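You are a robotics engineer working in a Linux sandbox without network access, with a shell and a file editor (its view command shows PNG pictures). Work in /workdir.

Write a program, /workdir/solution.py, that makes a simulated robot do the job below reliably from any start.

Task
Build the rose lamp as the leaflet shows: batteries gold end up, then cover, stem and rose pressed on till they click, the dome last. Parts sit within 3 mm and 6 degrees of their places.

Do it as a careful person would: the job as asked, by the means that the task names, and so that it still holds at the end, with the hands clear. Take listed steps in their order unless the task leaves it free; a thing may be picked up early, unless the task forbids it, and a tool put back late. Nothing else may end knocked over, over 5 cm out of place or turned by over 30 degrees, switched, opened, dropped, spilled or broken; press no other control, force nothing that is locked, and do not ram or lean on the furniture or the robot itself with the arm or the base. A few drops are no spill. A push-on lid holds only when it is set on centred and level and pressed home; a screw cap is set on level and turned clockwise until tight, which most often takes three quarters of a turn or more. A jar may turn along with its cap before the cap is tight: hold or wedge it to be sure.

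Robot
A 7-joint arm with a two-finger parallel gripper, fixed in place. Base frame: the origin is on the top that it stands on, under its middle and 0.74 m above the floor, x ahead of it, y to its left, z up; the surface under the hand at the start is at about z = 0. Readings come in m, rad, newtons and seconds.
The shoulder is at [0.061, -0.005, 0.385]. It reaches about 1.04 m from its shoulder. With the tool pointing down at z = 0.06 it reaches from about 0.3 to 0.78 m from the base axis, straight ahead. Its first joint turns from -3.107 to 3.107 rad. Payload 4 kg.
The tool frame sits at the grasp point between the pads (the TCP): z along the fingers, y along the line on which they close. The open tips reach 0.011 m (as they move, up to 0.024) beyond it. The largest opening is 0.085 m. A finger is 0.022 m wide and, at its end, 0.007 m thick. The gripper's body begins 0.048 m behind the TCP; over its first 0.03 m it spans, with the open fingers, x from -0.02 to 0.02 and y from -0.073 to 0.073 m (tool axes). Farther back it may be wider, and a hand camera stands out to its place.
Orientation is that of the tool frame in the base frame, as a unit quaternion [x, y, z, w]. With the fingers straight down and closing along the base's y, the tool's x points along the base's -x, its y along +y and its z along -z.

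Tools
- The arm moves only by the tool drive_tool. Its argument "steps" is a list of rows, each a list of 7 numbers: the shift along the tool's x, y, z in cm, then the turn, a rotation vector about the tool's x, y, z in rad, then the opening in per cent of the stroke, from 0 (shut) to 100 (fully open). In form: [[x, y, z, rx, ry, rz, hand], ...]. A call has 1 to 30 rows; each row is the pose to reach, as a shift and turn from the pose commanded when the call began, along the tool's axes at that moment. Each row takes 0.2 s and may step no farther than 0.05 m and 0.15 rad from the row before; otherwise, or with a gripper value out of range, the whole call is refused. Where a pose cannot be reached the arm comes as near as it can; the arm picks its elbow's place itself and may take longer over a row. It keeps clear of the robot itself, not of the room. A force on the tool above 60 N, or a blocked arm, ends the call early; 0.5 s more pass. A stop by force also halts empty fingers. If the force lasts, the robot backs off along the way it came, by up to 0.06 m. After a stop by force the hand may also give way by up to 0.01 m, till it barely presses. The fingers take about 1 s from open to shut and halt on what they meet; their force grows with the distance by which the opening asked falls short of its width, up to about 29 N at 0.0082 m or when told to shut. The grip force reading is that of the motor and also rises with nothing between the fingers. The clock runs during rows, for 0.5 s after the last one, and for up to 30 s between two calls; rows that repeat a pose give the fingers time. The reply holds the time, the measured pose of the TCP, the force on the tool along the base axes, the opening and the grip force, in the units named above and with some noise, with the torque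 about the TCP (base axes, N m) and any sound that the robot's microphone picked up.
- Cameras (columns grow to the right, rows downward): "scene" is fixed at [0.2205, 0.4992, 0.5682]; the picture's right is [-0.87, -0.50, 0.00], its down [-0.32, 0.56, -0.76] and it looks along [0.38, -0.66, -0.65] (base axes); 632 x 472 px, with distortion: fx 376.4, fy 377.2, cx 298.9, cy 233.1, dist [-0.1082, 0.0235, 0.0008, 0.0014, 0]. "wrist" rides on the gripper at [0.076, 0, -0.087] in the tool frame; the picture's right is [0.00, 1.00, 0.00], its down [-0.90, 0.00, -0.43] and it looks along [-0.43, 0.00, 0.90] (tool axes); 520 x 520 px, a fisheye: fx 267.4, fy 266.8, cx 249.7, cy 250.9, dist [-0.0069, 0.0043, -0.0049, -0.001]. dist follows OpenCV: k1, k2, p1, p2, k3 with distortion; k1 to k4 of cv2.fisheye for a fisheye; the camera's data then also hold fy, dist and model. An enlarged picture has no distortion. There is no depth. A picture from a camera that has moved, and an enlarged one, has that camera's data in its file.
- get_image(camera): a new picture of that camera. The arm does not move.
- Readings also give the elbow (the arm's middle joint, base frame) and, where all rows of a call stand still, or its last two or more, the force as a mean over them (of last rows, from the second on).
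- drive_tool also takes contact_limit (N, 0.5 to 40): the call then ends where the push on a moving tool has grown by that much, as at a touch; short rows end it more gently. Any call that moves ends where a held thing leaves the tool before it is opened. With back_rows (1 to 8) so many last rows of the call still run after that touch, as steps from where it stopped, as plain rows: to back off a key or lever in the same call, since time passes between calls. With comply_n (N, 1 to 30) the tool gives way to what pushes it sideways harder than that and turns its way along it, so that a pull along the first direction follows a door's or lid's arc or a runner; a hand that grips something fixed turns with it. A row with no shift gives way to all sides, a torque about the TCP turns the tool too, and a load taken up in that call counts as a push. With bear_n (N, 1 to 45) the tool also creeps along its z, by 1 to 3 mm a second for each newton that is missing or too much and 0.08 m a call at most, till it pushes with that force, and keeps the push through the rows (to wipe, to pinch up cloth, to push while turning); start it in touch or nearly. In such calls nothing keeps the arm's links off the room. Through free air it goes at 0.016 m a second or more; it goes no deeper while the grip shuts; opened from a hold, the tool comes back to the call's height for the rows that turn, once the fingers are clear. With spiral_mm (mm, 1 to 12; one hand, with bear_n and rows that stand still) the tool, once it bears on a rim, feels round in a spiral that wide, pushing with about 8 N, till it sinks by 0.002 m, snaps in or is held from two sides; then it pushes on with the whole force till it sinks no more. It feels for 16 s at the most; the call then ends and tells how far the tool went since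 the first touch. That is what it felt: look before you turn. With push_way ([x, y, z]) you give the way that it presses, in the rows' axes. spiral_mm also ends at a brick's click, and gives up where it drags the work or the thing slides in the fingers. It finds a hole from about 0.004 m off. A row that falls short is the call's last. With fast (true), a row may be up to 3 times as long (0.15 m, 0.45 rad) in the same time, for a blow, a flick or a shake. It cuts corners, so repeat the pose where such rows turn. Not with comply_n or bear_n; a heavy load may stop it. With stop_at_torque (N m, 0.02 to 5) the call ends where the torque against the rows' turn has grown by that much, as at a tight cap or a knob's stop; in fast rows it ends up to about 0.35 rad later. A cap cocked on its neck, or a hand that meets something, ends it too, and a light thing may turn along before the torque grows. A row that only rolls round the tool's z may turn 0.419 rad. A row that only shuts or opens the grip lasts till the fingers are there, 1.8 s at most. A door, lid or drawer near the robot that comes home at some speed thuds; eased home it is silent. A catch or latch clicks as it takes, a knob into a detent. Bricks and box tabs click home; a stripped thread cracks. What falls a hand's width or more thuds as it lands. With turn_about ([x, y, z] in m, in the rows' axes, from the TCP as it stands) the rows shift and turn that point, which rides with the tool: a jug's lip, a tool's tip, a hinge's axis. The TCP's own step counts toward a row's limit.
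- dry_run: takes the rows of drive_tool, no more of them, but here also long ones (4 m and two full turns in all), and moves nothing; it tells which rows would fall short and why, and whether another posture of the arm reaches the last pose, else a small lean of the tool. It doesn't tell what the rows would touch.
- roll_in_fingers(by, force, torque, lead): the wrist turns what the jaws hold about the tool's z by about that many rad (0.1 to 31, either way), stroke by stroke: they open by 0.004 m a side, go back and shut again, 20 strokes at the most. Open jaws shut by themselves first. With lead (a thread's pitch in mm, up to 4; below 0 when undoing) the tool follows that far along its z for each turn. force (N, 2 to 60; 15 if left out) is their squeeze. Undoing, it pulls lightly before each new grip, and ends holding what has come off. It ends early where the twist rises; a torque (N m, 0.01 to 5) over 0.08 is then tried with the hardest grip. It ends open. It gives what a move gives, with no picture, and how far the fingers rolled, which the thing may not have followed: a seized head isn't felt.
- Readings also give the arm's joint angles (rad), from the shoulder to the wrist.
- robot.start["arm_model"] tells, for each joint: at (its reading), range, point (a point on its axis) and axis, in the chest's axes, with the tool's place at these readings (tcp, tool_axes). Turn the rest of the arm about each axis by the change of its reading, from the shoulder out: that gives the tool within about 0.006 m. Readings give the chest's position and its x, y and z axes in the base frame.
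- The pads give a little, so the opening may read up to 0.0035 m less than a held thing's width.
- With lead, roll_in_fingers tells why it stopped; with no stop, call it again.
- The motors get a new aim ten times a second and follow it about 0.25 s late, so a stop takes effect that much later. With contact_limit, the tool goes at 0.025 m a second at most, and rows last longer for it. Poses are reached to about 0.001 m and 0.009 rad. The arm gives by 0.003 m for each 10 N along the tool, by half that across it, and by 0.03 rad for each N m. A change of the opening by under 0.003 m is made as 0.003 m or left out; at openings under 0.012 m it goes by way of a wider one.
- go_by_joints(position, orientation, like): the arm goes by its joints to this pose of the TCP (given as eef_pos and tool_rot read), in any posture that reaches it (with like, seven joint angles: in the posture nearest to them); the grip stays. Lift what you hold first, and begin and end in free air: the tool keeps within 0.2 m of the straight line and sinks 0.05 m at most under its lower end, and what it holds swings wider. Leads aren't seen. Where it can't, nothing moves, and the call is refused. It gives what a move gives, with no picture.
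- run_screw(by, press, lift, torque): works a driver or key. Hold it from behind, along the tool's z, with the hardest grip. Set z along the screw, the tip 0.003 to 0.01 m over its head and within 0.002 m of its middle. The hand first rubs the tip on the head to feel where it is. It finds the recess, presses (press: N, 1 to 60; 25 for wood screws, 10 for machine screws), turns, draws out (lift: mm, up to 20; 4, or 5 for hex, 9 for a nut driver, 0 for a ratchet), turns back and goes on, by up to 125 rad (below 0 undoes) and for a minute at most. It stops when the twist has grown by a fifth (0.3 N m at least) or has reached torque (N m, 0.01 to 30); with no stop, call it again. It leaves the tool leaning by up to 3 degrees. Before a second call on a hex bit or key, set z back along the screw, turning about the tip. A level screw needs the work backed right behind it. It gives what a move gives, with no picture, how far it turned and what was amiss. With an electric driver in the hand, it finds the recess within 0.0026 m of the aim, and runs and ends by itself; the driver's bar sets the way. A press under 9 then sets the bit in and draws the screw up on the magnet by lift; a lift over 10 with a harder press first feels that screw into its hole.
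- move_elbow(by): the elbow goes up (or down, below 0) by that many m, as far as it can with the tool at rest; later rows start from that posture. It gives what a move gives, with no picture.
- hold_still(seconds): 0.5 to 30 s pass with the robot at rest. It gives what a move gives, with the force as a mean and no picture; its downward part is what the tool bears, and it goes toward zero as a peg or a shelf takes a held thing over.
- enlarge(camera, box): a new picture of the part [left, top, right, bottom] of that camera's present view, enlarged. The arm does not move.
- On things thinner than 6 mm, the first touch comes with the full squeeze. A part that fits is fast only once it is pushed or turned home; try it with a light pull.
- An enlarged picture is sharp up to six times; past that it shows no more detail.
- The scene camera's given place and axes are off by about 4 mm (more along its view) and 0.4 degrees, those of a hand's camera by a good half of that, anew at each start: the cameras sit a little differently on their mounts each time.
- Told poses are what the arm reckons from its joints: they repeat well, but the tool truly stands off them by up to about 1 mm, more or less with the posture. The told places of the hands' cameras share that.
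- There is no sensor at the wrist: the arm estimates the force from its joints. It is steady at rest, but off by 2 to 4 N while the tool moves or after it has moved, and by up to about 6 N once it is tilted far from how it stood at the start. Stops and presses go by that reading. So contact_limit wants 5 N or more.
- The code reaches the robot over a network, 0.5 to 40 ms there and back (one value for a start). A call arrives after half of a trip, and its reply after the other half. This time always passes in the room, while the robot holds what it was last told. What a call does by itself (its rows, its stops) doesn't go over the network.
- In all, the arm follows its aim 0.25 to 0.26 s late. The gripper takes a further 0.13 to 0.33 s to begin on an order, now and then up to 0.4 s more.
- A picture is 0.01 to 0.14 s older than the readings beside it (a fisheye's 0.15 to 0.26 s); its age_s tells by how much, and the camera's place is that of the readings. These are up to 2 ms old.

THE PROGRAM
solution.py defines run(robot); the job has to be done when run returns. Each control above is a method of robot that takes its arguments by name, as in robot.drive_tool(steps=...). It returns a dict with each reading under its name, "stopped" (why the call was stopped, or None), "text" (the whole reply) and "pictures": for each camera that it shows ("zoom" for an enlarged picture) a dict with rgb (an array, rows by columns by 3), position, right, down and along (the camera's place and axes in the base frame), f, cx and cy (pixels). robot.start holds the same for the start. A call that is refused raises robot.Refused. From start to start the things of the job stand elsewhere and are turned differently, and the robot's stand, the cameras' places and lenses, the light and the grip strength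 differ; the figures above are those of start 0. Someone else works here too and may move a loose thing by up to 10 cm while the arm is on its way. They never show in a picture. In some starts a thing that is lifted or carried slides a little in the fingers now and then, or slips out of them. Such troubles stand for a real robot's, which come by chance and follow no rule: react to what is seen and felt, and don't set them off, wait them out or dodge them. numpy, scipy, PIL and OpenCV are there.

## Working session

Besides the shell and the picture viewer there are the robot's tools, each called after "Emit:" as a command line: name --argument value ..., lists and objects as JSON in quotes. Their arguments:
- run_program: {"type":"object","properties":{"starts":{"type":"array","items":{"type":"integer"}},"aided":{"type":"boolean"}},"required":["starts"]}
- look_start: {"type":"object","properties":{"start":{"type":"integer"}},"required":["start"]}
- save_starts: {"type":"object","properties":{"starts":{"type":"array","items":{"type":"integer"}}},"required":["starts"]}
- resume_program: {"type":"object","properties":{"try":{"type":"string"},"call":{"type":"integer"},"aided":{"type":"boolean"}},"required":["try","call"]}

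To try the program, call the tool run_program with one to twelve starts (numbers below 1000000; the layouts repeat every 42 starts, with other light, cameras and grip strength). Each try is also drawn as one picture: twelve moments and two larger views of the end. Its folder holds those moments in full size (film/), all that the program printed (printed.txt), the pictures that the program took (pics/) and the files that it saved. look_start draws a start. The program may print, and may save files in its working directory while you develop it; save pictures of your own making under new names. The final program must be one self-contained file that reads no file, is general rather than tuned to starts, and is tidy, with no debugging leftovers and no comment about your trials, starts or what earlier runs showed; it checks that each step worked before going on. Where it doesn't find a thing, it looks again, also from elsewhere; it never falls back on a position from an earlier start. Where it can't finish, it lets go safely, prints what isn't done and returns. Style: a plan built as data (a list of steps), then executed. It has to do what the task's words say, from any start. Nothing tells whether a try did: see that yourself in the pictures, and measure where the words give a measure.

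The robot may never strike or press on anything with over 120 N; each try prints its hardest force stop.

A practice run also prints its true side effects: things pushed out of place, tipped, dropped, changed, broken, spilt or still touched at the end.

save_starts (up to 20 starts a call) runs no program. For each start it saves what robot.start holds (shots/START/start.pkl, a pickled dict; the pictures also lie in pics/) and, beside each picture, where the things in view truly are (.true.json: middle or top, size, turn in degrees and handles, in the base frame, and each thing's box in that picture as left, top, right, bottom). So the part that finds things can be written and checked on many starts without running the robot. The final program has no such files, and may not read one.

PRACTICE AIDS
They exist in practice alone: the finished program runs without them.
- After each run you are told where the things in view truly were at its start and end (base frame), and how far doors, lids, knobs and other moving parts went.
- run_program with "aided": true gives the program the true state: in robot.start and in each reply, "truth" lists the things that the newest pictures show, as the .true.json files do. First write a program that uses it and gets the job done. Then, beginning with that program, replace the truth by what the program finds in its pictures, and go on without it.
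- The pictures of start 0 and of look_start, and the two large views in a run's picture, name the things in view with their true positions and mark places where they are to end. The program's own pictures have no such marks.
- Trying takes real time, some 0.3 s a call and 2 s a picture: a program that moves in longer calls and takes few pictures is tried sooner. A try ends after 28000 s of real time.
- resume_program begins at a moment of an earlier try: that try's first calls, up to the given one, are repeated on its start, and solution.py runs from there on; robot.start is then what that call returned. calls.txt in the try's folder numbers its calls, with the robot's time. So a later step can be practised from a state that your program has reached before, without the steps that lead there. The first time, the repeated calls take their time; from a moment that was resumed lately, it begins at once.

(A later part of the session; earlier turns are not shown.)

View /workdir/tmp/a.png

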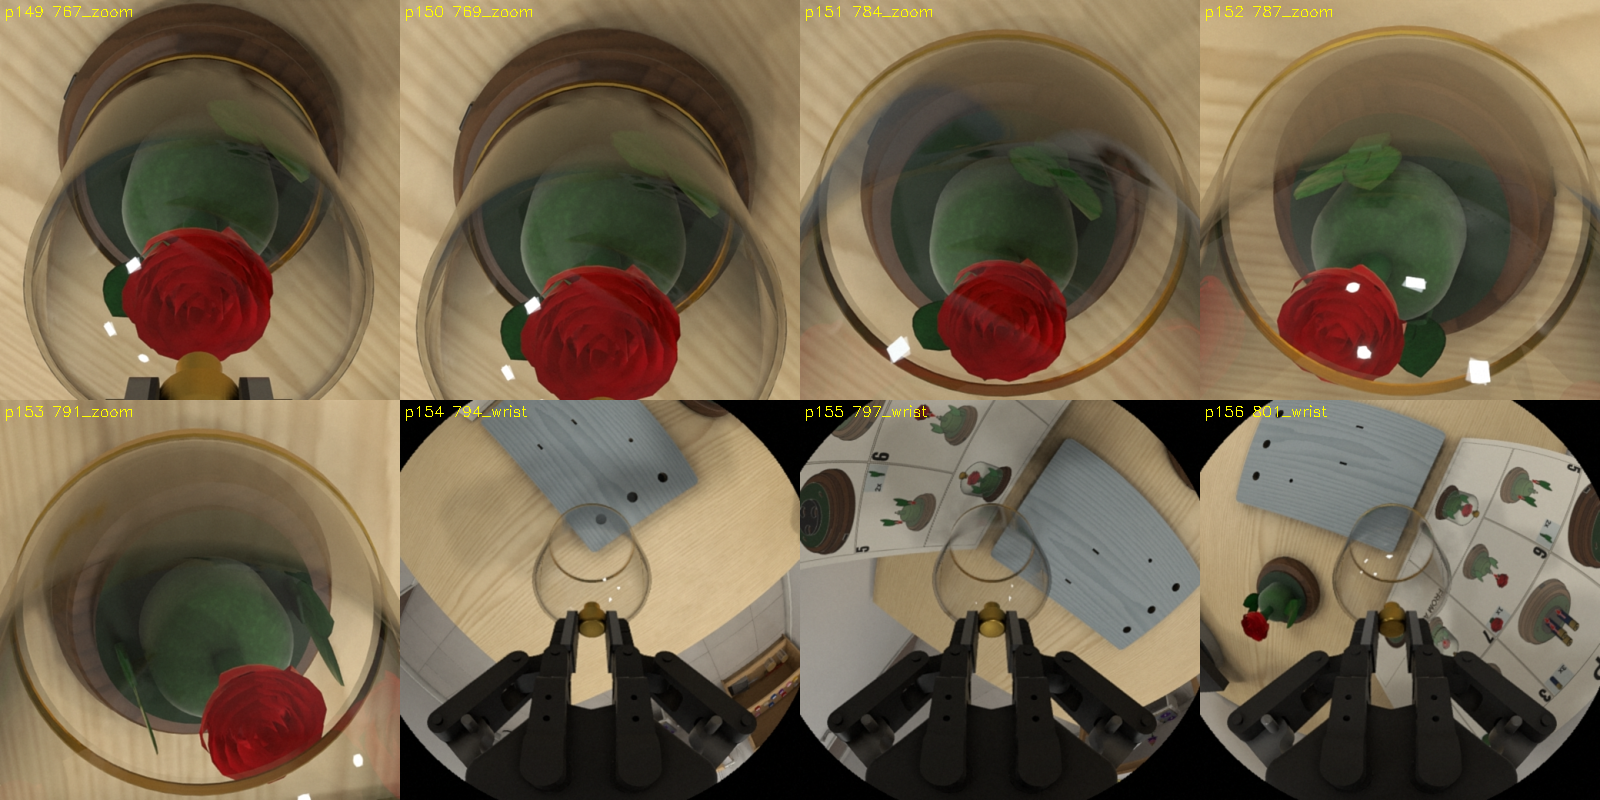

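```bash
cd /workdir; wc -l src/*.py; cat src/j_job.py
```

```text
   172 src/a_geom.py
   233 src/b_arm.py
   154 src/c_cam.py
   173 src/d_shape.py
   108 src/e_kit.py
   167 src/f_find.py
   194 src/g_room.py
   172 src/h_plan.py
   270 src/i_scout.py
   405 src/j_job.py
  2048 total


# ---------------------------------------------------------------- the job

# gates:  the heights above its seat at which the part's foot passes into something narrow
# forces: the pushes (N) that are tried in turn to bring it home
Step = namedtuple("Step", "title part seat gates forces clicks")

PLAN = [
    *[Step("put battery %d in, gold end up" % k, "battery", Pose(well + 0.006 * UP), (0.034,), (7,), False)
      for k, well in enumerate(WELLS, 1)],
    Step("press the cover on", "cover", Pose(FELT * UP), (0.023, 0.006), (16, 20, 24), True),
    Step("press the stem on", "stem", Pose(0.060 * UP), (0.011,), (14, 18, 22), True),
    *[Step("push leaf %d into its slot" % k, "leaf", Pose(slot + 0.022 * UP), (0.012,), (9, 12), False)
      for k, slot in enumerate(SLOTS, 1)],
    Step("press the rose on", "rose", Pose(0.093 * UP), (0.011,), (14, 18, 22), True),
    Step("set the dome over it all", "dome", Pose(0.027 * UP), (0.108, 0.007), (5,), False),
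]
TRIES = 4  # after so many misses, a part is moved elsewhere and taken anew


class Builder:
    """Carries out the steps of the plan."""

    def __init__(self, robot):
        self.scout = Scout(robot)
        self.arm, self.eye, self.room = self.scout.arm, self.scout.eye, self.scout.room
        self.first_hold = None  # the held part's pose in the tool's axes, as it was picked up

    def seat(self, step):
        if self.room.base is None:
            raise Trouble("the base is not to be found")
        return self.room.base.pose @ step.seat

    def fetch(self, step):
        """Picks up a part for a step. Where it can't be got at, picks up what is in the way or draws the part out."""
        room, seat = self.room, self.seat(step)

        def effort(thing):
            away = np.linalg.norm((thing.centre - seat.p)[:2])
            if away < 0.07:
                return away
            move = Planner(room, thing).move(thing.pose, seat)
            return 1 + move.cost if move else np.inf

        if not room.loose(step.part):
            raise Trouble("no %s is to be found" % step.part)
        thing = min(room.loose(step.part), key=effort)
        near = [other for other in room.things if other.seat is None and other is not thing
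                and np.linalg.norm(other.centre - thing.centre) < other.radius + thing.radius + 0.03]
        if not all(self.scout.measure(other) for other in [other for other in near if not other.views] + [thing]):
            raise Trouble("a part is no longer where it was")
        for slack in (0.0, 0.0015, 0.003) if thing.misses < TRIES or thing.name == "dome" else ():
            move = Planner(room, thing, slack=slack).next_move(seat)
            if move:
                return self.pick(thing, move)
            for other in near:
                if other.name not in ("base", "leaf") and Planner(room, thing, other, slack).next_move(seat):
                    move = Planner(room, other, slack=slack).next_move(None)
                    if move:
                        return self.pick(other, move)
        thing.misses = 0
        way = thing.name != "dome" and Planner(room, thing).drag()
        if not way:
            raise Trouble("the %s can't be got at" % step.part)
        self.drag(thing, *way)

    def drag(self, thing, start, end):
        """Draws a part along with the shut fingertips on top of it."""
        arm, shift = self.arm, end.p - start.p
        self.room.drags.append(shift)
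        self.scout.travel(start.raised(HOP))
        arm.grip(0.0)
        arm.feel(start.raised(-0.01), 5, 0.001)
        arm.bear(6, [arm.pose] * 20)
        arm.bear(6, line(arm.pose, arm.pose.moved(shift), 0.004))
        thing.pose, thing.views = thing.pose.moved(shift), []
        self.back_off()

    def is_clear(self, tool, gap):
        """Whether the hand, with its load or else with narrowed fingers, has this much room at a pose."""
        room = self.room
        return room.clearance(Solids(room.solids()), tool, self.arm.opening if room.held else NARROW, room.load()) > gap

    def pick(self, thing, move):
        """Takes a last look at a part from just above it, grips it, checks the grip and lifts it."""
        arm, room, scout = self.arm, self.room, self.scout
        hold = move.stance.tool.inv() @ thing.pose
        thing.misses += 1
        over = [move.stance.tool.raised(HOP + more) for more in (0.0, 0.02, 0.04)]
        scout.travel(next((pose for pose in over if self.is_clear(pose, 0.004)), over[-1]))
        arm.grip(move.stance.opening)
        view = self.eye.zoom(thing.centre, thing.radius + 0.015)
        if not scout.is_there(thing, view):
            raise Trouble("the %s is no longer where it was" % thing.name)
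        scout.refit(thing, thing.views + [view], 0.003)
        tool = thing.pose @ hold.inv()
        arm.settle(tool.raised(HOP - 0.01))
        arm.feel(tool, 7, 0.002)
        if arm.pose.p[2] > tool.p[2] + 0.002:
            raise Trouble("the fingers met something beside the %s" % thing.name)
        tips = tool.at([[side * PAD, 0, tip_reach(move.grasp.width)] for side in (-1, 1)])
        if tips[:, 2].min() < thing.floor + 0.001:  # a flat part: the tips have to slide on what it lies on
            arm.feel(tool.raised(-0.005), 5, 0.0005)
            swing_out = tip_reach(move.grasp.width) - tip_reach(move.stance.opening)
            arm.go(arm.pose.raised(-swing_out * tool.axis[2] - 0.0003))
        miss = arm.pose.inv() @ tool
        width = arm.grip(0.0)
        if not max(0.001, move.grasp.width - 0.005) < width < move.grasp.width + 0.004:
            arm.grip(move.stance.opening)
            raise Trouble("the fingers did not shut on the %s" % thing.name)
        hold = Pose(miss.p * [1, 0, 1], rot_y(turn_of(miss.R)[1])) @ hold
        if thing.name == "leaf" and thing.pose.p[2] < BOARD_TOP - 0.01 < thing.floor:
            room.slots.append(room.board.inv() @ thing.pose)
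        room.held, room.grasp = thing, Grasp(hold.inv(), move.grasp.width, 0.0)
        self.first_hold, thing.misses, arm.clicked = hold, 0, False
        arm.follow(room.ascent(arm.pose, arm.pose.p[2] + HOP, 0.005)[1:])

    def check_hold(self):
        """Looks how the part sits in the fingers, where it may have slid or turned."""
        room, tool = self.room, self.arm.pose
        thing = room.held
        held = tool @ room.grasp.tool.inv()
        view = self.eye.zoom(held.at([0, 0, min(thing.length / 2, 0.025)]), min(thing.radius, 0.055) + 0.012)
        pads = tool @ Pose([0, 0, tip_reach(room.grasp.width) - 0.008])
        starts = [pads @ Pose([0, 0, 0], rot_y(turn)) @ pads.inv() @ held.raised(-slide)
                  for slide, turn in product((0.0, 0.006, 0.012), (0.0, 0.2, -0.2, 0.45, -0.45))
                  if room.grasp.width > 0.005]  # an edge shows neither
        leeway = [0.001, 0.0003, 0.001, 0.005, 0.02, 0.005]
        fits = [fit_outline(thing.kind.shape, start, [view], leeway, pads, 0.004, room.screens(thing))
                for start in [tool @ self.first_hold] + starts]
        thing.pose = max(fits, key=lambda fit: fit[1] + 0.25 * (fit is fits[0]))[0]
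        room.grasp = room.grasp._replace(tool=thing.pose.inv() @ tool)

    def note_slide(self, slide):
        """Takes in that the held part hangs so much lower than was thought."""
        arm, room = self.arm, self.room
        self.first_hold = arm.pose.inv() @ (arm.pose @ room.grasp.tool.inv()).raised(-slide)
        room.grasp = room.grasp._replace(tool=self.first_hold.inv())

    def sound(self, tool, aside, depth):
        """Touches the held leaf down beside a slot to feel how far it has slid in the fingers.
        Gives the tool's pose with the leaf in the slot."""
        arm, beside = self.arm, tool.moved(0.004 * aside)
        arm.go(beside.raised(arm.pose.p[2] - tool.p[2]))
        slide = arm.pose.p[2] - tool.p[2] - depth if arm.feel(beside.raised(depth - 0.004), 6, 0.001) else 0.0
        self.note_slide(slide)
        arm.go(beside.raised(slide + depth + 0.005))
        return tool.raised(slide)

    def tool_for(self, target, near):
        """The tool pose, close to a given one, that brings the held part to a target."""
        hold = self.room.grasp.tool.inv()
        if self.room.held.name == "leaf":
            R = max(target.R @ turns_about_z(2) @ hold.R.T, key=lambda axes: np.sum(axes * near.R))
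        else:
            R = swing((near @ hold).axis, target.axis) @ near.R
        return Pose(target.p - R @ hold.p, R)

    def line_up(self, step, tool):
        """Looks at the base and the held part together. Gives the tool's pose with the part in its seat."""
        room, scout = self.room, self.scout
        before = room.base.pose
        self.check_hold()
        share = scout.refit(room.base, [scout.masked(self.eye.zoom(before.at(FELT * UP), 0.07))], 0.004)
        if share < 0.3 or np.linalg.norm(room.base.pose.p - before.p) > 0.004:
            room.set_base(before)
            scout.measure(room.base)
            raise Trouble("the base is no longer where it was")
        # Seen from low down, a shift along the line of sight can't be told from a change of height.
        sight = unit(before.p - self.arm.pose.at(CAMERA.p)) * [1, 1, 0]
        room.set_base(room.base.pose.moved(-sight * (sight @ (room.base.pose.p - before.p))))
        goal = self.tool_for(self.seat(step), tool)
        if np.linalg.norm(goal.p - tool.p) > 0.005 or angle_between(goal.axis, tool.axis) > 0.08:
            raise Trouble("the %s has slid in the fingers" % step.part)
        return goal

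    def hover(self, step, tool, gate):
        """Brings the held part's foot to just above a gate. Gives the tool's pose with the part in its seat."""
        arm = self.arm
        if arm.feel(tool.raised(gate + 0.004), 7, 0.002):
            early = arm.pose.p[2] - tool.p[2] - gate
            if early < 0.016:
                self.note_slide(early)
            raise Trouble("the %s touched down early" % step.part)
        tool = self.line_up(step, tool)
        arm.settle(tool.raised(gate + 0.003))
        return tool

    def tap_in(self, tool, across, depth):
        """Finds a slot by touching down step by step across it. A leaf that is held by its edges would only
        swivel if it were slid about."""
        arm = self.arm
        for k in sorted(range(-5, 6), key=abs):
            aside = tool.moved(0.0007 * k * across)
            arm.settle(aside.raised(depth + 0.003))
            arm.feel(aside.raised(-0.001), 5, 0.0006)
            if arm.pose.p[2] < tool.p[2] + depth - 0.0035:
                return
            arm.go(aside.raised(depth + 0.003))
        raise Trouble("the leaf's tab does not find the slot")

    def insert(self, step, stance):
        """Lowers the held part into its seat and pushes it home."""
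        arm = self.arm
        self.scout.travel(stance.tool.raised(step.gates[0] + 0.02))
        tool = self.line_up(step, stance.tool)
        if step.part == "leaf":
            tool = self.sound(tool, self.room.base.pose.R @ unit(step.seat.p * [1, 1, 0]), step.gates[0])
        for gate in step.gates:
            tool = self.hover(step, tool, gate)
        entered = tool.p[2] + np.clip(step.gates[-1] - 0.0035, 0.0025, 0.012)
        arm.clicked = False
        if step.part == "leaf" and self.room.grasp.width > 0.005:
            self.tap_in(tool, self.seat(step).R[:, 0], step.gates[-1])
        else:
            arm.feel(tool.raised(-0.001), 9, 0.001)
        for force in step.forces:
            if not arm.clicked and arm.pose.p[2] > entered:
                arm.bear(step.forces[0], spiral_mm=4)
            if not arm.clicked:
                arm.bear(force)
            if not step.clicks and arm.pose.p[2] < tool.p[2] + 0.001:
                break
        if arm.clicked:  # the catch takes a little short of home
            arm.bear(step.forces[0])
        if not arm.clicked and arm.pose.p[2] > max(entered, tool.p[2] + 0.004):
            self.room.base.views = []
            raise Trouble("the %s does not go in" % step.part)
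        if step.part == "stem" and not arm.clicked and arm.pose.p[2] < tool.p[2] + 0.002:
            self.room.held.misses = TRIES
            raise Trouble("the stem goes in without a click, so it may be upside down")

    def release(self, opening):
        arm, room = self.arm, self.room
        room.held.pose = arm.pose @ room.grasp.tool.inv()
        room.held.misses = 0
        room.held = room.grasp = None
        arm.grip(opening)
        self.back_off()

    def back_off(self):
        """Goes straight up from the work and narrows the empty fingers."""
        for height in (HOP, 0.02, 0.02):
            if not self.is_clear(self.arm.pose, 0.012):
                self.scout.rise(height)
        if self.room.held is None:
            self.arm.asked = NARROW

    def put_down(self, move):
        """Puts the held part on the table or, if it is a leaf, back into the board."""
        arm, thing = self.arm, self.room.held
        floor = BOARD_TOP * self.room.may_rest(move.end.p, BOARD_TOP)
        self.scout.travel(move.stance.tool.raised(HOP))
        self.check_hold()
        tool = self.tool_for(move.end, move.stance.tool)
        if floor:
            across, depth = move.end.R[:, 0], thing.kind.sockets[floor] / 1000
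            self.tap_in(self.sound(tool, across, depth), across, depth)
        else:
            arm.settle(tool.raised(0.02))
            arm.feel(tool.raised(-0.002), 5, 0.0007)
        self.release(move.stance.opening)
        thing.pose, thing.floor, thing.views = move.end, floor, []

    def set_down(self):
        """Lowers the held part onto whatever is under it and lets go of it there."""
        arm = self.arm
        self.room.held.views = []
        arm.feel(arm.pose.raised(-arm.pose.p[2]), 5, 0.002)
        self.release(arm.opening + 0.01)

    def place_for(self, seat):
        """The best move for the held part, or None."""
        moves = (Planner(self.room, self.room.held, slack=slack).next_move(seat) for slack in (0.002, 0.005))
        return next(filter(None, moves), None)

    def press_down(self, step, thing):
        """Presses on a part's top with the shut fingers till it clicks."""
        arm = self.arm
        top = Grasp(Pose([0, 0, thing.length + tip_reach(0)], aim(0)), 0.0, 0.0)
        stance = Planner(self.room, thing).stance(top, self.seat(step))
        if stance:
            self.scout.travel(stance.tool.raised(0.025))
            arm.grip(0.0)
            arm.feel(stance.tool.raised(-0.002), 9, 0.001)
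            for force in (*step.forces, 30):
                if not arm.clicked:
                    arm.bear(force)
            self.back_off()

    def inspect(self, step, thing, count=2):
        """Looks how a part sits. Gives how far it is beside its seat, how far above it, and its tilt."""
        room, scout = self.room, self.scout
        thing.pose = self.seat(step)
        point = thing.middle if thing.kind.sockets else thing.centre
        views = scout.close_views(thing, point, thing.radius + 0.015, count)
        if not views:
            raise Trouble("the %s can't be seen from anywhere" % thing.name)
        scout.refit(room.base, [self.eye.zoom(room.base.centre, 0.075)], 0.004)
        seat = self.seat(step)
        leeway = [0.002, 0.002, 0.003, 0.04, 0.04, 0.04 if thing.name == "leaf" else 1e-4]
        fits = [fit_outline(thing.kind.shape, start, views, leeway, start, 0.006, room.screens(thing))
                for start in (seat, seat.raised(step.gates[-1] / 2))]
        thing.pose, share = max(fits, key=lambda fit: fit[1] + 0.1 * (fit is fits[0]))
        off = thing.centre - seat.at([0, 0, thing.length / 2])
        return (np.hypot(*off[:2]), off[2], angle_between(thing.pose.axis, UP)) if share > 0.18 else (np.inf,) * 3

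    def deliver(self, step):
        """Takes the held part to its seat or, for a new grasp, to the table."""
        room = self.room
        thing = room.held
        seat = self.seat(step) if thing.name == step.part else None
        thing.misses += 1
        move = self.place_for(seat if thing.misses <= TRIES else None)
        if move is None:
            self.set_down()
            raise Trouble("there was no good place for the %s as it was held" % thing.name)
        if move.end is not seat:
            return self.put_down(move)
        self.insert(step, move.stance)
        thing.seat = step.seat
        self.release(move.stance.opening)

    def confirm(self, step, thing):
        """Makes sure that a part has clicked or, if it has no catch, sits within 3 mm and 6 degrees of its place."""
        arm = self.arm
        for count in (2, 4):
            beside, above, tilt = self.inspect(step, thing, count)
            if step.clicks and not arm.clicked and beside < 0.006 and tilt < rad(15):
                self.press_down(step, thing)
            if arm.clicked if step.clicks else np.hypot(beside, above) < 0.003 and tilt < rad(6):
                thing.pose = self.seat(step)
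                return
        thing.seat, thing.floor, thing.views = None, max(thing.kind.sockets, default=0.0), []
        raise Trouble("the %s does not sit right" % thing.name)

    def recover(self, step):
        """After a mishap: finds out whether the hand still holds its part, and gets clear of the work.
        A part that was lost right over its seat is looked for there first."""
        arm, room, thing = self.arm, self.room, self.room.held
        arm.now = arm.robot.hold_still(seconds=1.0)
        if thing and arm.opening < room.grasp.width / 2:
            room.held = room.grasp = None
            if thing.name == step.part and room.base and np.linalg.norm((thing.pose.p - self.seat(step).p)[:2]) < 0.01:
                thing.seat, thing.pose = step.seat, self.seat(step)
            else:
                room.things.remove(thing)
        self.back_off()

    def perform(self, step):
        """Works at one step, trying again after mishaps, till its part is seen or heard to be in place."""
        room = self.room
        room.dead_ends, room.drags, mishap = [], [], False
        for _ in range(20):
            if self.arm.knocks > 3:
                raise Trouble("something is in the arm's way")
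            if self.scout.searches > 2:
                raise Trouble("the %s is not to be found" % " and the ".join(filter(room.missing, KIT)))
            try:
                if mishap:
                    self.recover(step)
                    mishap = False
                placed = [thing for thing in room.things if thing.seat is step.seat]
                if placed:
                    return self.confirm(step, placed[0])
                if room.base and not room.base.views:
                    self.scout.measure(room.base)
                if room.held is None or room.base is None:
                    self.scout.take_stock()
                if room.held is None:
                    self.fetch(step)
                if room.held:
                    self.deliver(step)
            except (Trouble, self.arm.robot.Refused) as trouble:
                print("%s: %s" % (step.title, trouble))
                mishap = True
        raise Trouble("it failed too often")

    def let_go(self, step):
        """Gives up a step: puts down what is still held, on the free table or else right under the hand."""
        try:
            self.recover(step)
            move = self.room.held and self.place_for(None)
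            if move:
                self.put_down(move)
        finally:
            if self.room.held:
                self.set_down()


def run(robot):
    builder, to_do = Builder(robot), list(PLAN)
    try:
        while to_do:
            builder.perform(to_do[0])
            print("Done:", to_do.pop(0).title)
    except Trouble as trouble:
        print("Stopped: %s. Not done: %s." % (trouble, "; ".join(step.title for step in to_do)))
    try:
        if to_do:
            builder.let_go(to_do[0])
        builder.scout.rise(0.25 - builder.arm.pose.p[2])
    except (Trouble, robot.Refused) as trouble:
        print("The hand could not get clear: %s." % trouble)
```

```bash
cd /workdir; cat src/g_room.py src/i_scout.py
```

```text
# ---------------------------------------------------------------- the room and the ways through it

# The table stands in a corner of the room, under a shelf. In the leaflet's axes:
CORNER = np.array([0.75, 0.18])
SHELF = np.array([0.0, -0.02, 0.7])  # its lower front edge


class Room:
    """What is known to stand where."""

    def __init__(self, chain):
        self.chain = chain
        self.board = self.leaflet = self.table = None
        self.things = []
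        self.held = self.grasp = None
        self.slots = []  # the poses on the board in which leaves have stood
        self.dead_ends = []  # places that the wrist did not get to
        self.drags = []  # the shifts by which parts were drawn along

    @property
    def base(self):
        return next((thing for thing in self.things if thing.name == "base"), None)

    def loose(self, name):
        return [thing for thing in self.things if thing.name == name and thing.seat is None]

    def fitted(self):
        return [thing for thing in self.things if thing.seat is not None]

    def missing(self, name):
        return KIT[name].count - sum(thing.name == name for thing in self.things)

    def set_base(self, pose):
        self.base.pose = pose
        for thing in self.fitted():
            thing.pose = pose @ thing.seat

    def fixtures(self):
        """The table; the robot's plate, mast and trunk; the board; the leaflet, the walls and the shelf."""
        trunk = Pose(self.chain.shoulder * [1, 1, 0])
        solids = [solid(ORIGIN, (-3, -3, -1), (3, 3, 0)), solid(ORIGIN, (-0.1, -0.14, 0), (0.13, 0.23, 0.11)),
                  solid(Pose([-0.05, 0.17, 0]), (-0.04, -0.04, 0), (0.04, 0.04, 2), True),
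                  solid(trunk, (-0.07, -0.07, 0), (0.07, 0.07, 0.45), True),
                  solid(self.board, -BOARD, BOARD + BOARD_TOP * UP)]
        if self.leaflet:
            slope = self.leaflet @ Pose([0, 0, 0], spin([rad(55), 0, 0]))
            shelf = np.vstack([solid(self.leaflet @ Pose(SHELF, spin([turn, 0, 0])), (-3, 0, -3), (3, 3, 3))
                               for turn in rad([0, 45, 90])])[[0, 1, 4, 7]]
            solids += [solid(slope, (-0.235, -0.01, -0.3), (0.235, 0.335, 0.004)),
                       solid(self.leaflet, (CORNER[0], -3, -1), (3, 3, 2)),
                       solid(self.leaflet, (-3, CORNER[1], -1), (3, 3, 2)), shelf]
        return solids

    def solids(self, *without):
        standing = [thing for thing in self.things if thing not in (self.held, *without)]
        return self.fixtures() + [s for thing in standing for s in thing.solids()]

    def screens(self, thing):
        """The solids that may hide a thing."""
        return self.solids(thing, *[other for other in self.things if other.name == "dome"])[4:]

    def load(self):
        """Points on what is held, in the tool's axes. A leaf may have slid on without showing it."""
        if self.held is None:
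            return None
        points = self.held.points()
        return self.grasp.tool.inv().at(np.vstack([points, points - 0.01 * UP]) if self.held.name == "leaf" else points)

    def may_rest(self, spot, floor):
        """Whether there is something of this height under a spot."""
        if np.hypot(spot[0], spot[1]) > 1.05:
            return False
        if self.leaflet:
            x, y, _ = self.leaflet.inv().at(spot)
            if y > (0.002 if abs(x) < 0.23 else 0.19):
                return False
        if floor in (FELT, DECK):
            away = np.linalg.norm((spot - self.base.pose.p)[:2]) if self.base else 1.0
            return away < 0.028 if floor == DECK else 0.024 < away < 0.055
        beyond = np.max(np.abs(self.board.inv().at(spot)[:2]) - BOARD[:2])
        return (beyond < 0) == (floor == BOARD_TOP)

    def on_table(self, spot):
        return self.table[np.linalg.norm((GRID - spot)[..., :2], axis=2) < 0.03].all()

    def arm_room(self, obstacles, tool):
        """The room to spare round the forearm. It is below 0 where the arm doesn't reach."""
        if self.chain.joints(tool) is None:
            return -1.0
        return np.min(obstacles.gap(self.chain.forearm(tool)) - np.linspace(0.08, 0.055, 9))

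    def strain(self, obstacles, tool):
        """A cost for working from a pose where the forearm has little room, or which it did not get to before."""
        spare = self.arm_room(obstacles, tool)
        if spare < 0.01:
            return np.inf
        wrist = self.chain.forearm(tool)[-1]
        return 25 * max(0, 0.04 - spare) + 3 * sum(np.linalg.norm(wrist - end) < 0.08 for end in self.dead_ends)

    def clearance(self, obstacles, tool, opening, load=None):
        """The room to spare round the hand and round a load, given as points in the tool's axes.
        It is below 0 where the forearm has no room."""
        if self.arm_room(obstacles, tool) < 0:
            return -1.0
        points, needs = hand_points(round(opening, 3))
        gap = np.min(obstacles.gap(tool.at(points)) - needs)
        return gap if load is None else min(gap, obstacles.gap(tool.at(load)).min())

    def leeway(self, path):
        """How far the elbow may stray along a path without coming near the shelf."""
        elbows = [self.chain.elbow(q) for q in map(self.chain.joints, path) if q is not None]
        gap = SHELF[1] - max((self.leaflet.inv().at(elbow)[1] for elbow in elbows), default=0)
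        return np.clip(gap - 0.1, 0.025, 0.07)

    def ascent(self, pose, height, stride=0.02):
        """Poses that lead up to a height: drawn toward the arm's base where its reach runs out,
        and turned where its last joint does."""
        path = [pose]
        for step in line(pose, pose.raised(height - pose.p[2]), stride) if height > pose.p[2] else []:
            pose = pose.raised(step.p[2] - pose.p[2])
            while self.chain.stretch(pose) > 0.986:
                pose = pose.moved(0.002 * level(self.chain.inward(pose.p)))
            roll, stop = self.chain.joints(pose)[6], self.chain.high[6] - 0.06
            pose = pose.turned(roll - np.clip(roll, -stop, stop))
            path.append(pose)
        return path

    def hop(self, start, end, opening, lowest):
        """Poses that lead up, across at the lowest height that is clear, and down again."""
        obstacles, load = Solids(self.solids()), self.load()
        for height in np.arange(max(lowest, min(start.p[2], end.p[2])), 0.4, 0.015):
            up, down = self.ascent(start, height), self.ascent(end, height)[::-1]
            across = self.chain.arc(up[-1], down[0])
            if across and all(self.clearance(obstacles, pose, opening, load) > 0.012
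                              for pose in up[1:][-1:] + across[::-1]):
                return (up[1:] + up[-1:] if up[1:] else []) + across + down + down[1:][-1:]
        return None

    def route(self, start, end, opening, lowest=0.0):
        """A clear way in one hop or else in two, by a place nearer to the arm's base. None where there is none."""
        path = self.hop(start, end, opening, lowest)
        across = not path and self.chain.arc(start, end)
        for pull, share, height in product((0.0, 0.08, 0.16, 0.24), (0.5, 0.2, 0.8), (0.22, 0.3)) if across else []:
            on_way = across[int(share * len(across))]
            via = on_way.raised(height - on_way.p[2]).moved(pull * level(self.chain.inward(on_way.p)))
            if self.chain.ease(via) > 0.1 and self.clearance(Solids(self.solids()), via, opening, self.load()) > 0.02:
                first = self.hop(start, via, opening, lowest)
                second = first and self.hop(via, end, opening, lowest)
                if second:
                    return first + second
        return path

    def viewpoints(self, point, distances, here, opening, sights=(), thing=None):
        """Tool poses from which the camera sees a point, the best first: near, and aslant, and from
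        another side than the earlier sights, and not along a leaf's edge."""
        inward, now = self.chain.inward(point), self.chain.joints(here)
        obstacles, screens, load = Solids(self.solids()), Solids(self.screens(thing)), self.load()
        options = []
        leans = [(0, lean, 0) for lean in (0, 0.35, 0.7, -0.17, -0.35)] + list(product((-0.3, 0.3), (0, -0.25), [0]))
        for distance, lean, turn in product(distances, leans, np.arange(-2.4, 2.5, 0.4)):
            R = rot_z(inward) @ spin(lean) @ aim(turn)
            tool = Pose(point - distance * R[:, 2], R)
            ease = self.chain.ease(tool)
            if ease > 0.15:
                eye = tool.at(CAMERA.p)
                sight = unit(point - eye)
                cost = (8 * distance + 0.5 * abs(lean[1]) + 2 * abs(lean[0]) + max(0, 0.5 - ease)
                        + 2 * max(0, 0.4 - angle_between(sight, -UP))
                        + 3 * sum(max(0, 0.75 - angle_between(sight, other)) for other in sights)
                        + (0 if now is None else 0.1 * np.abs(self.chain.joints(tool) - now).sum())
                        + 2 * screens.hide(eye, point[None] + 0.004 * UP)[0] + self.strain(obstacles, tool))
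                if thing and thing.name == "leaf":
                    cost += 4 * max(0, 0.5 - abs(sight @ thing.pose.R[:, 0]))
                options.append((cost, len(options), tool))
        return (tool for cost, _, tool in sorted(options)
                if cost < np.inf and self.clearance(obstacles, tool, opening, load) > 0.015)

    def table_spots(self, apart):
        """Spots all over the table, as far as the arm reaches."""
        inside = cv2.distanceTransform(self.table, cv2.DIST_L2, 3) * CELL > 0.05
        away = np.linalg.norm((GRID - self.chain.shoulder)[..., :2], axis=2)
        spots = spread(GRID[::4, ::4][(inside & (away > 0.3) & (away < 0.8))[::4, ::4]], apart)
        return sorted(spots, key=lambda spot: wrap(self.chain.inward(spot) + np.pi))

    def free_spots(self, thing):
        """Places on the bare table, easy to reach and with room round them, the handiest first."""
        inside = cv2.distanceTransform(self.table, cv2.DIST_L2, 3) * CELL
        spots, inside = GRID[::6, ::6].reshape(-1, 3), inside[::6, ::6].ravel()
        room = np.minimum(Solids(self.solids(thing)[1:]).gap(spots + 0.01 * UP), inside)
        cost = (4 * np.abs(np.linalg.norm((spots - self.chain.shoulder)[:, :2], axis=1) - 0.52)
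                + np.linalg.norm(spots - thing.centre, axis=1) + 12 * np.maximum(0, 0.09 - room))
        return spread([spots[k] for k in np.argsort(cost) if room[k] > thing.radius + 0.015][:80], 0.08)[:4]


# ---------------------------------------------------------------- looking round

HIGH = 0.19  # at this height the empty hand passes over every part, wherever that stands
NARROW = 0.016  # fingers that are open this far hide little
Fit = namedtuple("Fit", "score likeness pose floor")


class Scout:
    """Takes the hand through the room and keeps what is known of the room true."""

    def __init__(self, robot):
        self.arm = Arm(robot)
        self.eye = Eye(self.arm)
        self.room = Room(self.arm.chain)
        self.calibrated = False
        self.searches = 0  # how often the whole table was searched in vain

    def travel(self, goal, path=None):
        """Takes the tool to a pose by a clear way, and checks that it got there."""
        arm, room = self.arm, self.room
        path = path or room.route(arm.pose, goal, arm.opening)
        try:
            if path is None:
                raise Blocked("no clear way leads there")
            arm.sweep(path, room.leeway(path))
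            if np.linalg.norm(arm.pose.p - goal.p) > 0.002:
                arm.go(goal)
            if np.linalg.norm(arm.pose.p - goal.p) > 0.005 or angle_between(arm.pose.R[0], goal.R[0]) > 0.05:
                raise Blocked("the arm did not get there")
        except Blocked:
            room.dead_ends.append(goal.at([0, 0, -arm.chain.hand]))
            raise

    def rise(self, height):
        """Goes straight up by this much, as far as the forearm has room."""
        arm, room = self.arm, self.room
        obstacles = Solids(room.fixtures())
        least = min(0, room.arm_room(obstacles, arm.pose))
        path = room.ascent(arm.pose, arm.pose.p[2] + height, 0.01)[1:]
        arm.follow(list(takewhile(lambda pose: room.arm_room(obstacles, pose) >= least, path)))

    def visit(self, point, distances, sights=(), thing=None, lowest=0.0):
        """Goes to where the camera sees a point. Gives the line of sight, or None where there is no such place."""
        arm = self.arm
        for tool, _ in zip(self.room.viewpoints(point, distances, arm.pose, arm.opening, sights, thing), range(8)):
            path = self.room.route(arm.pose, tool, arm.opening, lowest)
            if path:
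                self.travel(tool, path)
                return unit(point - tool.at(CAMERA.p))
        return None

    def masked(self, view):
        """A picture in which what is held counts as part of the hand, unless it is of glass."""
        room = self.room
        if room.held and room.held.name != "dome":
            room.held.pose = self.arm.pose @ room.grasp.tool.inv()
            view.hand += room.held.solids()
        return view

    def overviews(self, spots):
        """Whole pictures from high over some spots."""
        views = []
        for spot in spots:
            if self.visit(spot * [1, 1, 0], (0.22, 0.27, 0.32), lowest=HIGH) is not None:
                views.append(self.masked(self.eye.whole()))
        return views

    def close_views(self, thing, point, radius, count=2):
        """Enlarged pictures of the place round a point, from different sides."""
        views, sights = [], []
        for k in range(count):
            distances = (0.19, 0.24) if k == 2 else (0.075, 0.1, 0.13, 0.17, 0.22, 0.3)
            far = np.linalg.norm((self.arm.pose.p - point)[:2]) > 0.15
            sight = self.visit(point, distances, sights, thing, HIGH * far)
            if sight is not None:
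                sights.append(sight)
                views.append(self.masked(self.eye.zoom(point, radius)))
        return views

    def find_fixtures(self):
        """Finds the table, the board and the leaflet, keeping above the leaflet and below the shelf."""
        arm, room, chain = self.arm, self.room, self.arm.chain
        pictures = arm.robot.start["pictures"]
        room.board, score = find_board([View(pictures["scene"]), self.eye.view(pictures["wrist"])])
        bearing = chain.inward(room.board.p if score > 0.5 else arm.pose.p) + np.pi
        arm.asked = NARROW
        views = []
        for reach, turns in ((0.5, (-0.25, 0.0, 0.25)), (0.38, (0.8, 0.4, -0.4, -0.8))):
            for turn in turns:
                spot = chain.shoulder * [1, 1, 0] + reach * level(bearing + turn) + 0.29 * UP
                station = Pose(spot, aim(chain.inward(spot) - 1.2 * np.sign(turn)))
                arm.sweep(chain.arc(arm.pose, station, arm.q) + [station], 0.04)
                views.append(self.eye.whole())
            room.table = find_table(views)
            room.board, score = find_board(views)
            leaflet, other = find_leaflet(views, room.table, room.board)
            if min(score, other) > 0.55:
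                room.leaflet = leaflet
                self.place_board(views)
                return views
        self.searches += 1
        raise Trouble("the parts board and the leaflet are not to be seen")

    def place_board(self, views):
        """Corrects the board's pose by its outline, and looks for it anew where that doesn't fit."""
        room, leeway = self.room, [0.005, 0.005, 1e-5, 1e-5, 1e-5, 0.03]
        blockers = [s for thing in room.things if thing is not room.held for s in thing.solids()]
        for again in (False, True):
            pose, score = find_board(views) if again else (room.board, 1.0)
            pose, share = fit_outline(BOARD_SHAPE, pose, views, leeway, blockers=blockers)
            if score > 0.55 and share > 0.4:
                room.board = pose if pose.R[0] @ room.board.R[0] > 0 else pose.turned(np.pi)
                return

    def search(self, views, thing=None):
        return Search(self.room, views, [other for other in self.room.things if other not in (thing, self.room.held)])

    def refit(self, thing, views, reach=0.005, mount=None, propped=False):
        """Corrects the pose of a resting thing by its outline. Gives the share of the outline that is seen.
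        Its height and its tilt stay as they are, unless it may be propped on something."""
        turns = thing.name in ("base", "leaf") or abs(thing.pose.axis[2]) < 0.95
        yaw = (0.03 if thing.name == "base" else 0.15) if turns else 1e-4
        leeway = [0.004, 0.004, 0.004, 0.15, 0.15, yaw] if propped else [0.004, 0.004, 1e-5, 1e-4, 1e-4, yaw]
        pose, share = fit_outline(thing.kind.shape, thing.pose, views, leeway, Pose(thing.centre), reach,
                                  self.room.screens(thing), mount)
        if thing.name == "base":
            self.room.set_base(pose)
        thing.pose = pose
        return share

    def locate(self, thing, views):
        """Gives a thing the pose, of those near its own, that suits the pictures best in colours and outline.
        Tells how well the colours agree."""
        search = self.search(views, thing)
        options = [search.polish(thing)] + search.candidates(thing.name, thing.middle, thing.radius + 0.03)
        options.sort(key=lambda pair: -pair[0])

        def try_out(pose, floor, propped=False):
            thing.pose, thing.floor = pose, floor
            share = self.refit(thing, views, 0.008 if thing.name == "base" else 0.005, propped=propped)
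            likeness = search.likeness(thing)
            return Fit(likeness + share, likeness, thing.pose, floor)

        starts = [(other.pose, other.floor) for score, other in options[:5] if score >= 0.6 * options[0][0]]
        best = max((try_out(*start) for start in starts), key=lambda fit: fit.score)
        if thing.name not in ("base", "dome"):
            rolls = (0.0, 0.5, -0.5) if thing.name == "leaf" and best.likeness < 0.85 else (0.0,)
            _, lifted = max((search.polish(Thing(thing.name, pose.turned(roll), floor), True)
                             for (pose, floor), roll in product(starts[:len(rolls)], rolls)), key=lambda pair: pair[0])
            free = max(try_out(best.pose, best.floor, True), try_out(lifted.pose, lifted.floor, True),
                       key=lambda fit: fit.score)
            ups = [fit.pose.R[2] if thing.name == "leaf" else fit.pose.axis for fit in (free, best)]
            least = 0.25 if thing.name == "rose" else 0.12  # uneven petals look like a slight tilt
            differs = angle_between(*ups) > least or abs((free.pose.p - best.pose.p)[2]) > 0.003
            if differs and free.score > best.score + 0.1:
                best = free
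        thing.pose, thing.floor = best.pose, best.floor
        return best.likeness

    def turn_base(self, views):
        """Finds how the base is turned: by its empty wells and slots, which are darker than what lies
        beside them, and by what stands in the others."""
        room, search = self.room, Search(self.room, views, [])
        fitted = room.fitted()
        covered = any(thing.name == "cover" for thing in fitted)
        shown = [thing for thing in fitted if thing.name == "leaf" or (thing.name == "battery" and not covered)]
        holes = [np.outer([1, 0.96, 1.04, 0.87, 1.13], slot) + FELT * UP for slot in SLOTS]
        if not covered:
            holes += [np.array([rot_z(rad(turn)) @ well for turn in (0, -8, 8, -60, 60)]) + DECK * UP for well in WELLS]
        holes = [hole for hole in holes
                 if all(np.linalg.norm((hole[0] - thing.seat.p)[:2]) > 0.005 for thing in fitted)]
        poses = [Pose(room.base.pose.p, rot_z(yaw)) for yaw in rad(np.arange(0, 360, 2))]
        scores = np.array([sum(search.likeness(Thing(thing.name, pose @ thing.seat)) for thing in shown)
                           for pose in poses])
        for view, hole in product(views, holes):
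            points = np.array([pose.at(hole) for pose in poses])
            hidden = Solids(view.hand + room.screens(room.base)).hide(view.pose.p, points.reshape(-1, 3))
            light = np.log(sample(hues(view.rgb)[2], view.pixels(points)))
            darker = np.clip(light[:, 3:].min(axis=1) - light[:, :3].min(axis=1), 0, 0.7)
            scores = scores + darker * ~hidden.reshape(len(poses), -1).any(axis=1) / len(views)
        room.set_base(poses[np.argmax(sum(np.roll(scores, k) for k in (-2, -1, 0, 1, 2)))])

    def turn_stem(self, stem, views):
        """Puts a lying stem the right way round: its light is paler and warmer in colour than its steel plug."""
        def ivory(view, end):
            steps = np.linspace(-1, 1, 9)[:, None]
            across = unit(np.cross(stem.pose.axis, end - view.pose.p))
            pixels = view.pixels((end + 0.003 * steps * stem.pose.axis)[:, None] + 0.002 * steps * across)
            red, blue, light = (sample(image, pixels) for image in hues(view.rgb))
            return np.median(np.log(light)) + 3 * np.median(red - blue)

        ends, screens = stem.pose.at([0.005 * UP, 0.039 * UP]), self.room.screens(stem)
        views = [view for view in views if not Solids(view.hand + screens).hide(view.pose.p, ends).any()] or views
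        if sum(ivory(view, ends[0]) - ivory(view, ends[1]) for view in views) > 0:
            stem.pose = stem.pose @ Pose(stem.length * UP, rot_y(np.pi))

    def measure(self, thing):
        """Looks closely at a thing and corrects its pose. One that isn't there is forgotten.
        The first pictures of the base, from all sides, also show how the camera sits on its mount."""
        mount = self.eye.mount if thing.name == "base" and not self.calibrated else None
        before, fresh = thing.pose, not thing.views
        count = 4 if thing.name == "base" else 2 + min(thing.misses, 2)
        for tries_left in (2, 1, 0):
            aimed = thing.centre
            thing.views = views = self.close_views(thing, aimed, thing.radius + 0.015, count)
            likeness = self.locate(thing, views) if views else 0.0
            if likeness < 0.25:
                break
            if np.linalg.norm(thing.centre - aimed) > 0.012:
                continue
            if mount is not None:
                mount[:] = 0
                self.calibrated = self.refit(thing, views, 0.016, mount) > 0.5
                if tries_left and not self.calibrated:
                    continue
            if thing.name == "base":
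                self.room.set_base(Pose(thing.pose.p, before.R))
                if fresh or mount is not None or np.linalg.norm(thing.pose.p - before.p) > 0.003:
                    self.turn_base(views)
            if self.refit(thing, views, mount=mount) < 0.12 or likeness < 0.35:
                break
            if thing.name == "stem" and abs(thing.pose.axis[2]) < 0.7:
                self.turn_stem(thing, views)
            return True
        self.room.things.remove(thing)
        return False

    def is_there(self, thing, view):
        """Whether a close picture shows a thing where it is thought to be, as far as it can tell."""
        search = self.search([view], thing)
        score, found = search.polish(thing)
        near = np.linalg.norm(found.middle - thing.middle) < 0.005
        return search.agreement(thing, view) is None or (score > 0.25 and near)

    def find_missing(self, views):
        """Adds the parts that the pictures show and the room lacks, and looks closely at the doubtful ones."""
        room, search, doubtful = self.room, self.search(views), []
        for name in KIT:
            for score, thing in search.candidates(name) if room.missing(name) else []:
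                apart = all(Solids(other.solids()).gap(thing.middle[None])[0] > 0.004
                            for other in room.things if other.seat is None and other is not room.held)
                if score > 0.28 and apart and room.missing(name):
                    room.things.append(thing)
                    search.accept(thing)
                    if score < 0.45 or name == "base" or len(views) == 1:
                        doubtful.append(thing)
        for thing in doubtful:
            self.measure(thing)

    def take_stock(self):
        """Checks that the board and every part are where they were, and looks for whatever isn't."""
        room = self.room
        views = [] if room.leaflet else self.find_fixtures()
        resting = [thing for thing in room.things if thing.seat is None and thing is not room.held]
        if resting:
            views = self.overviews(spread([room.board.p] + [thing.centre for thing in resting], 0.2))
            self.place_board(views)
        for thing in resting:
            search = self.search(views, thing)
            if max((search.agreement(thing, view) or 0 for view in views), default=0) < 0.3:
                self.measure(thing)
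        corners = room.board.at([[x * BOARD[0], y * BOARD[1], 0] for x, y in ((1, 1), (1, -1), (-1, -1), (-1, 1))])
        for spots in (corners, None, room.table_spots(0.25), None, room.table_spots(0.15)):
            if not any(map(room.missing, KIT)):
                break
            views = [*views, *self.overviews([] if spots is None else spots)][-16:]
            self.find_missing([self.eye.scene()] if spots is None else views)
        self.searches += any(map(room.missing, KIT))
```

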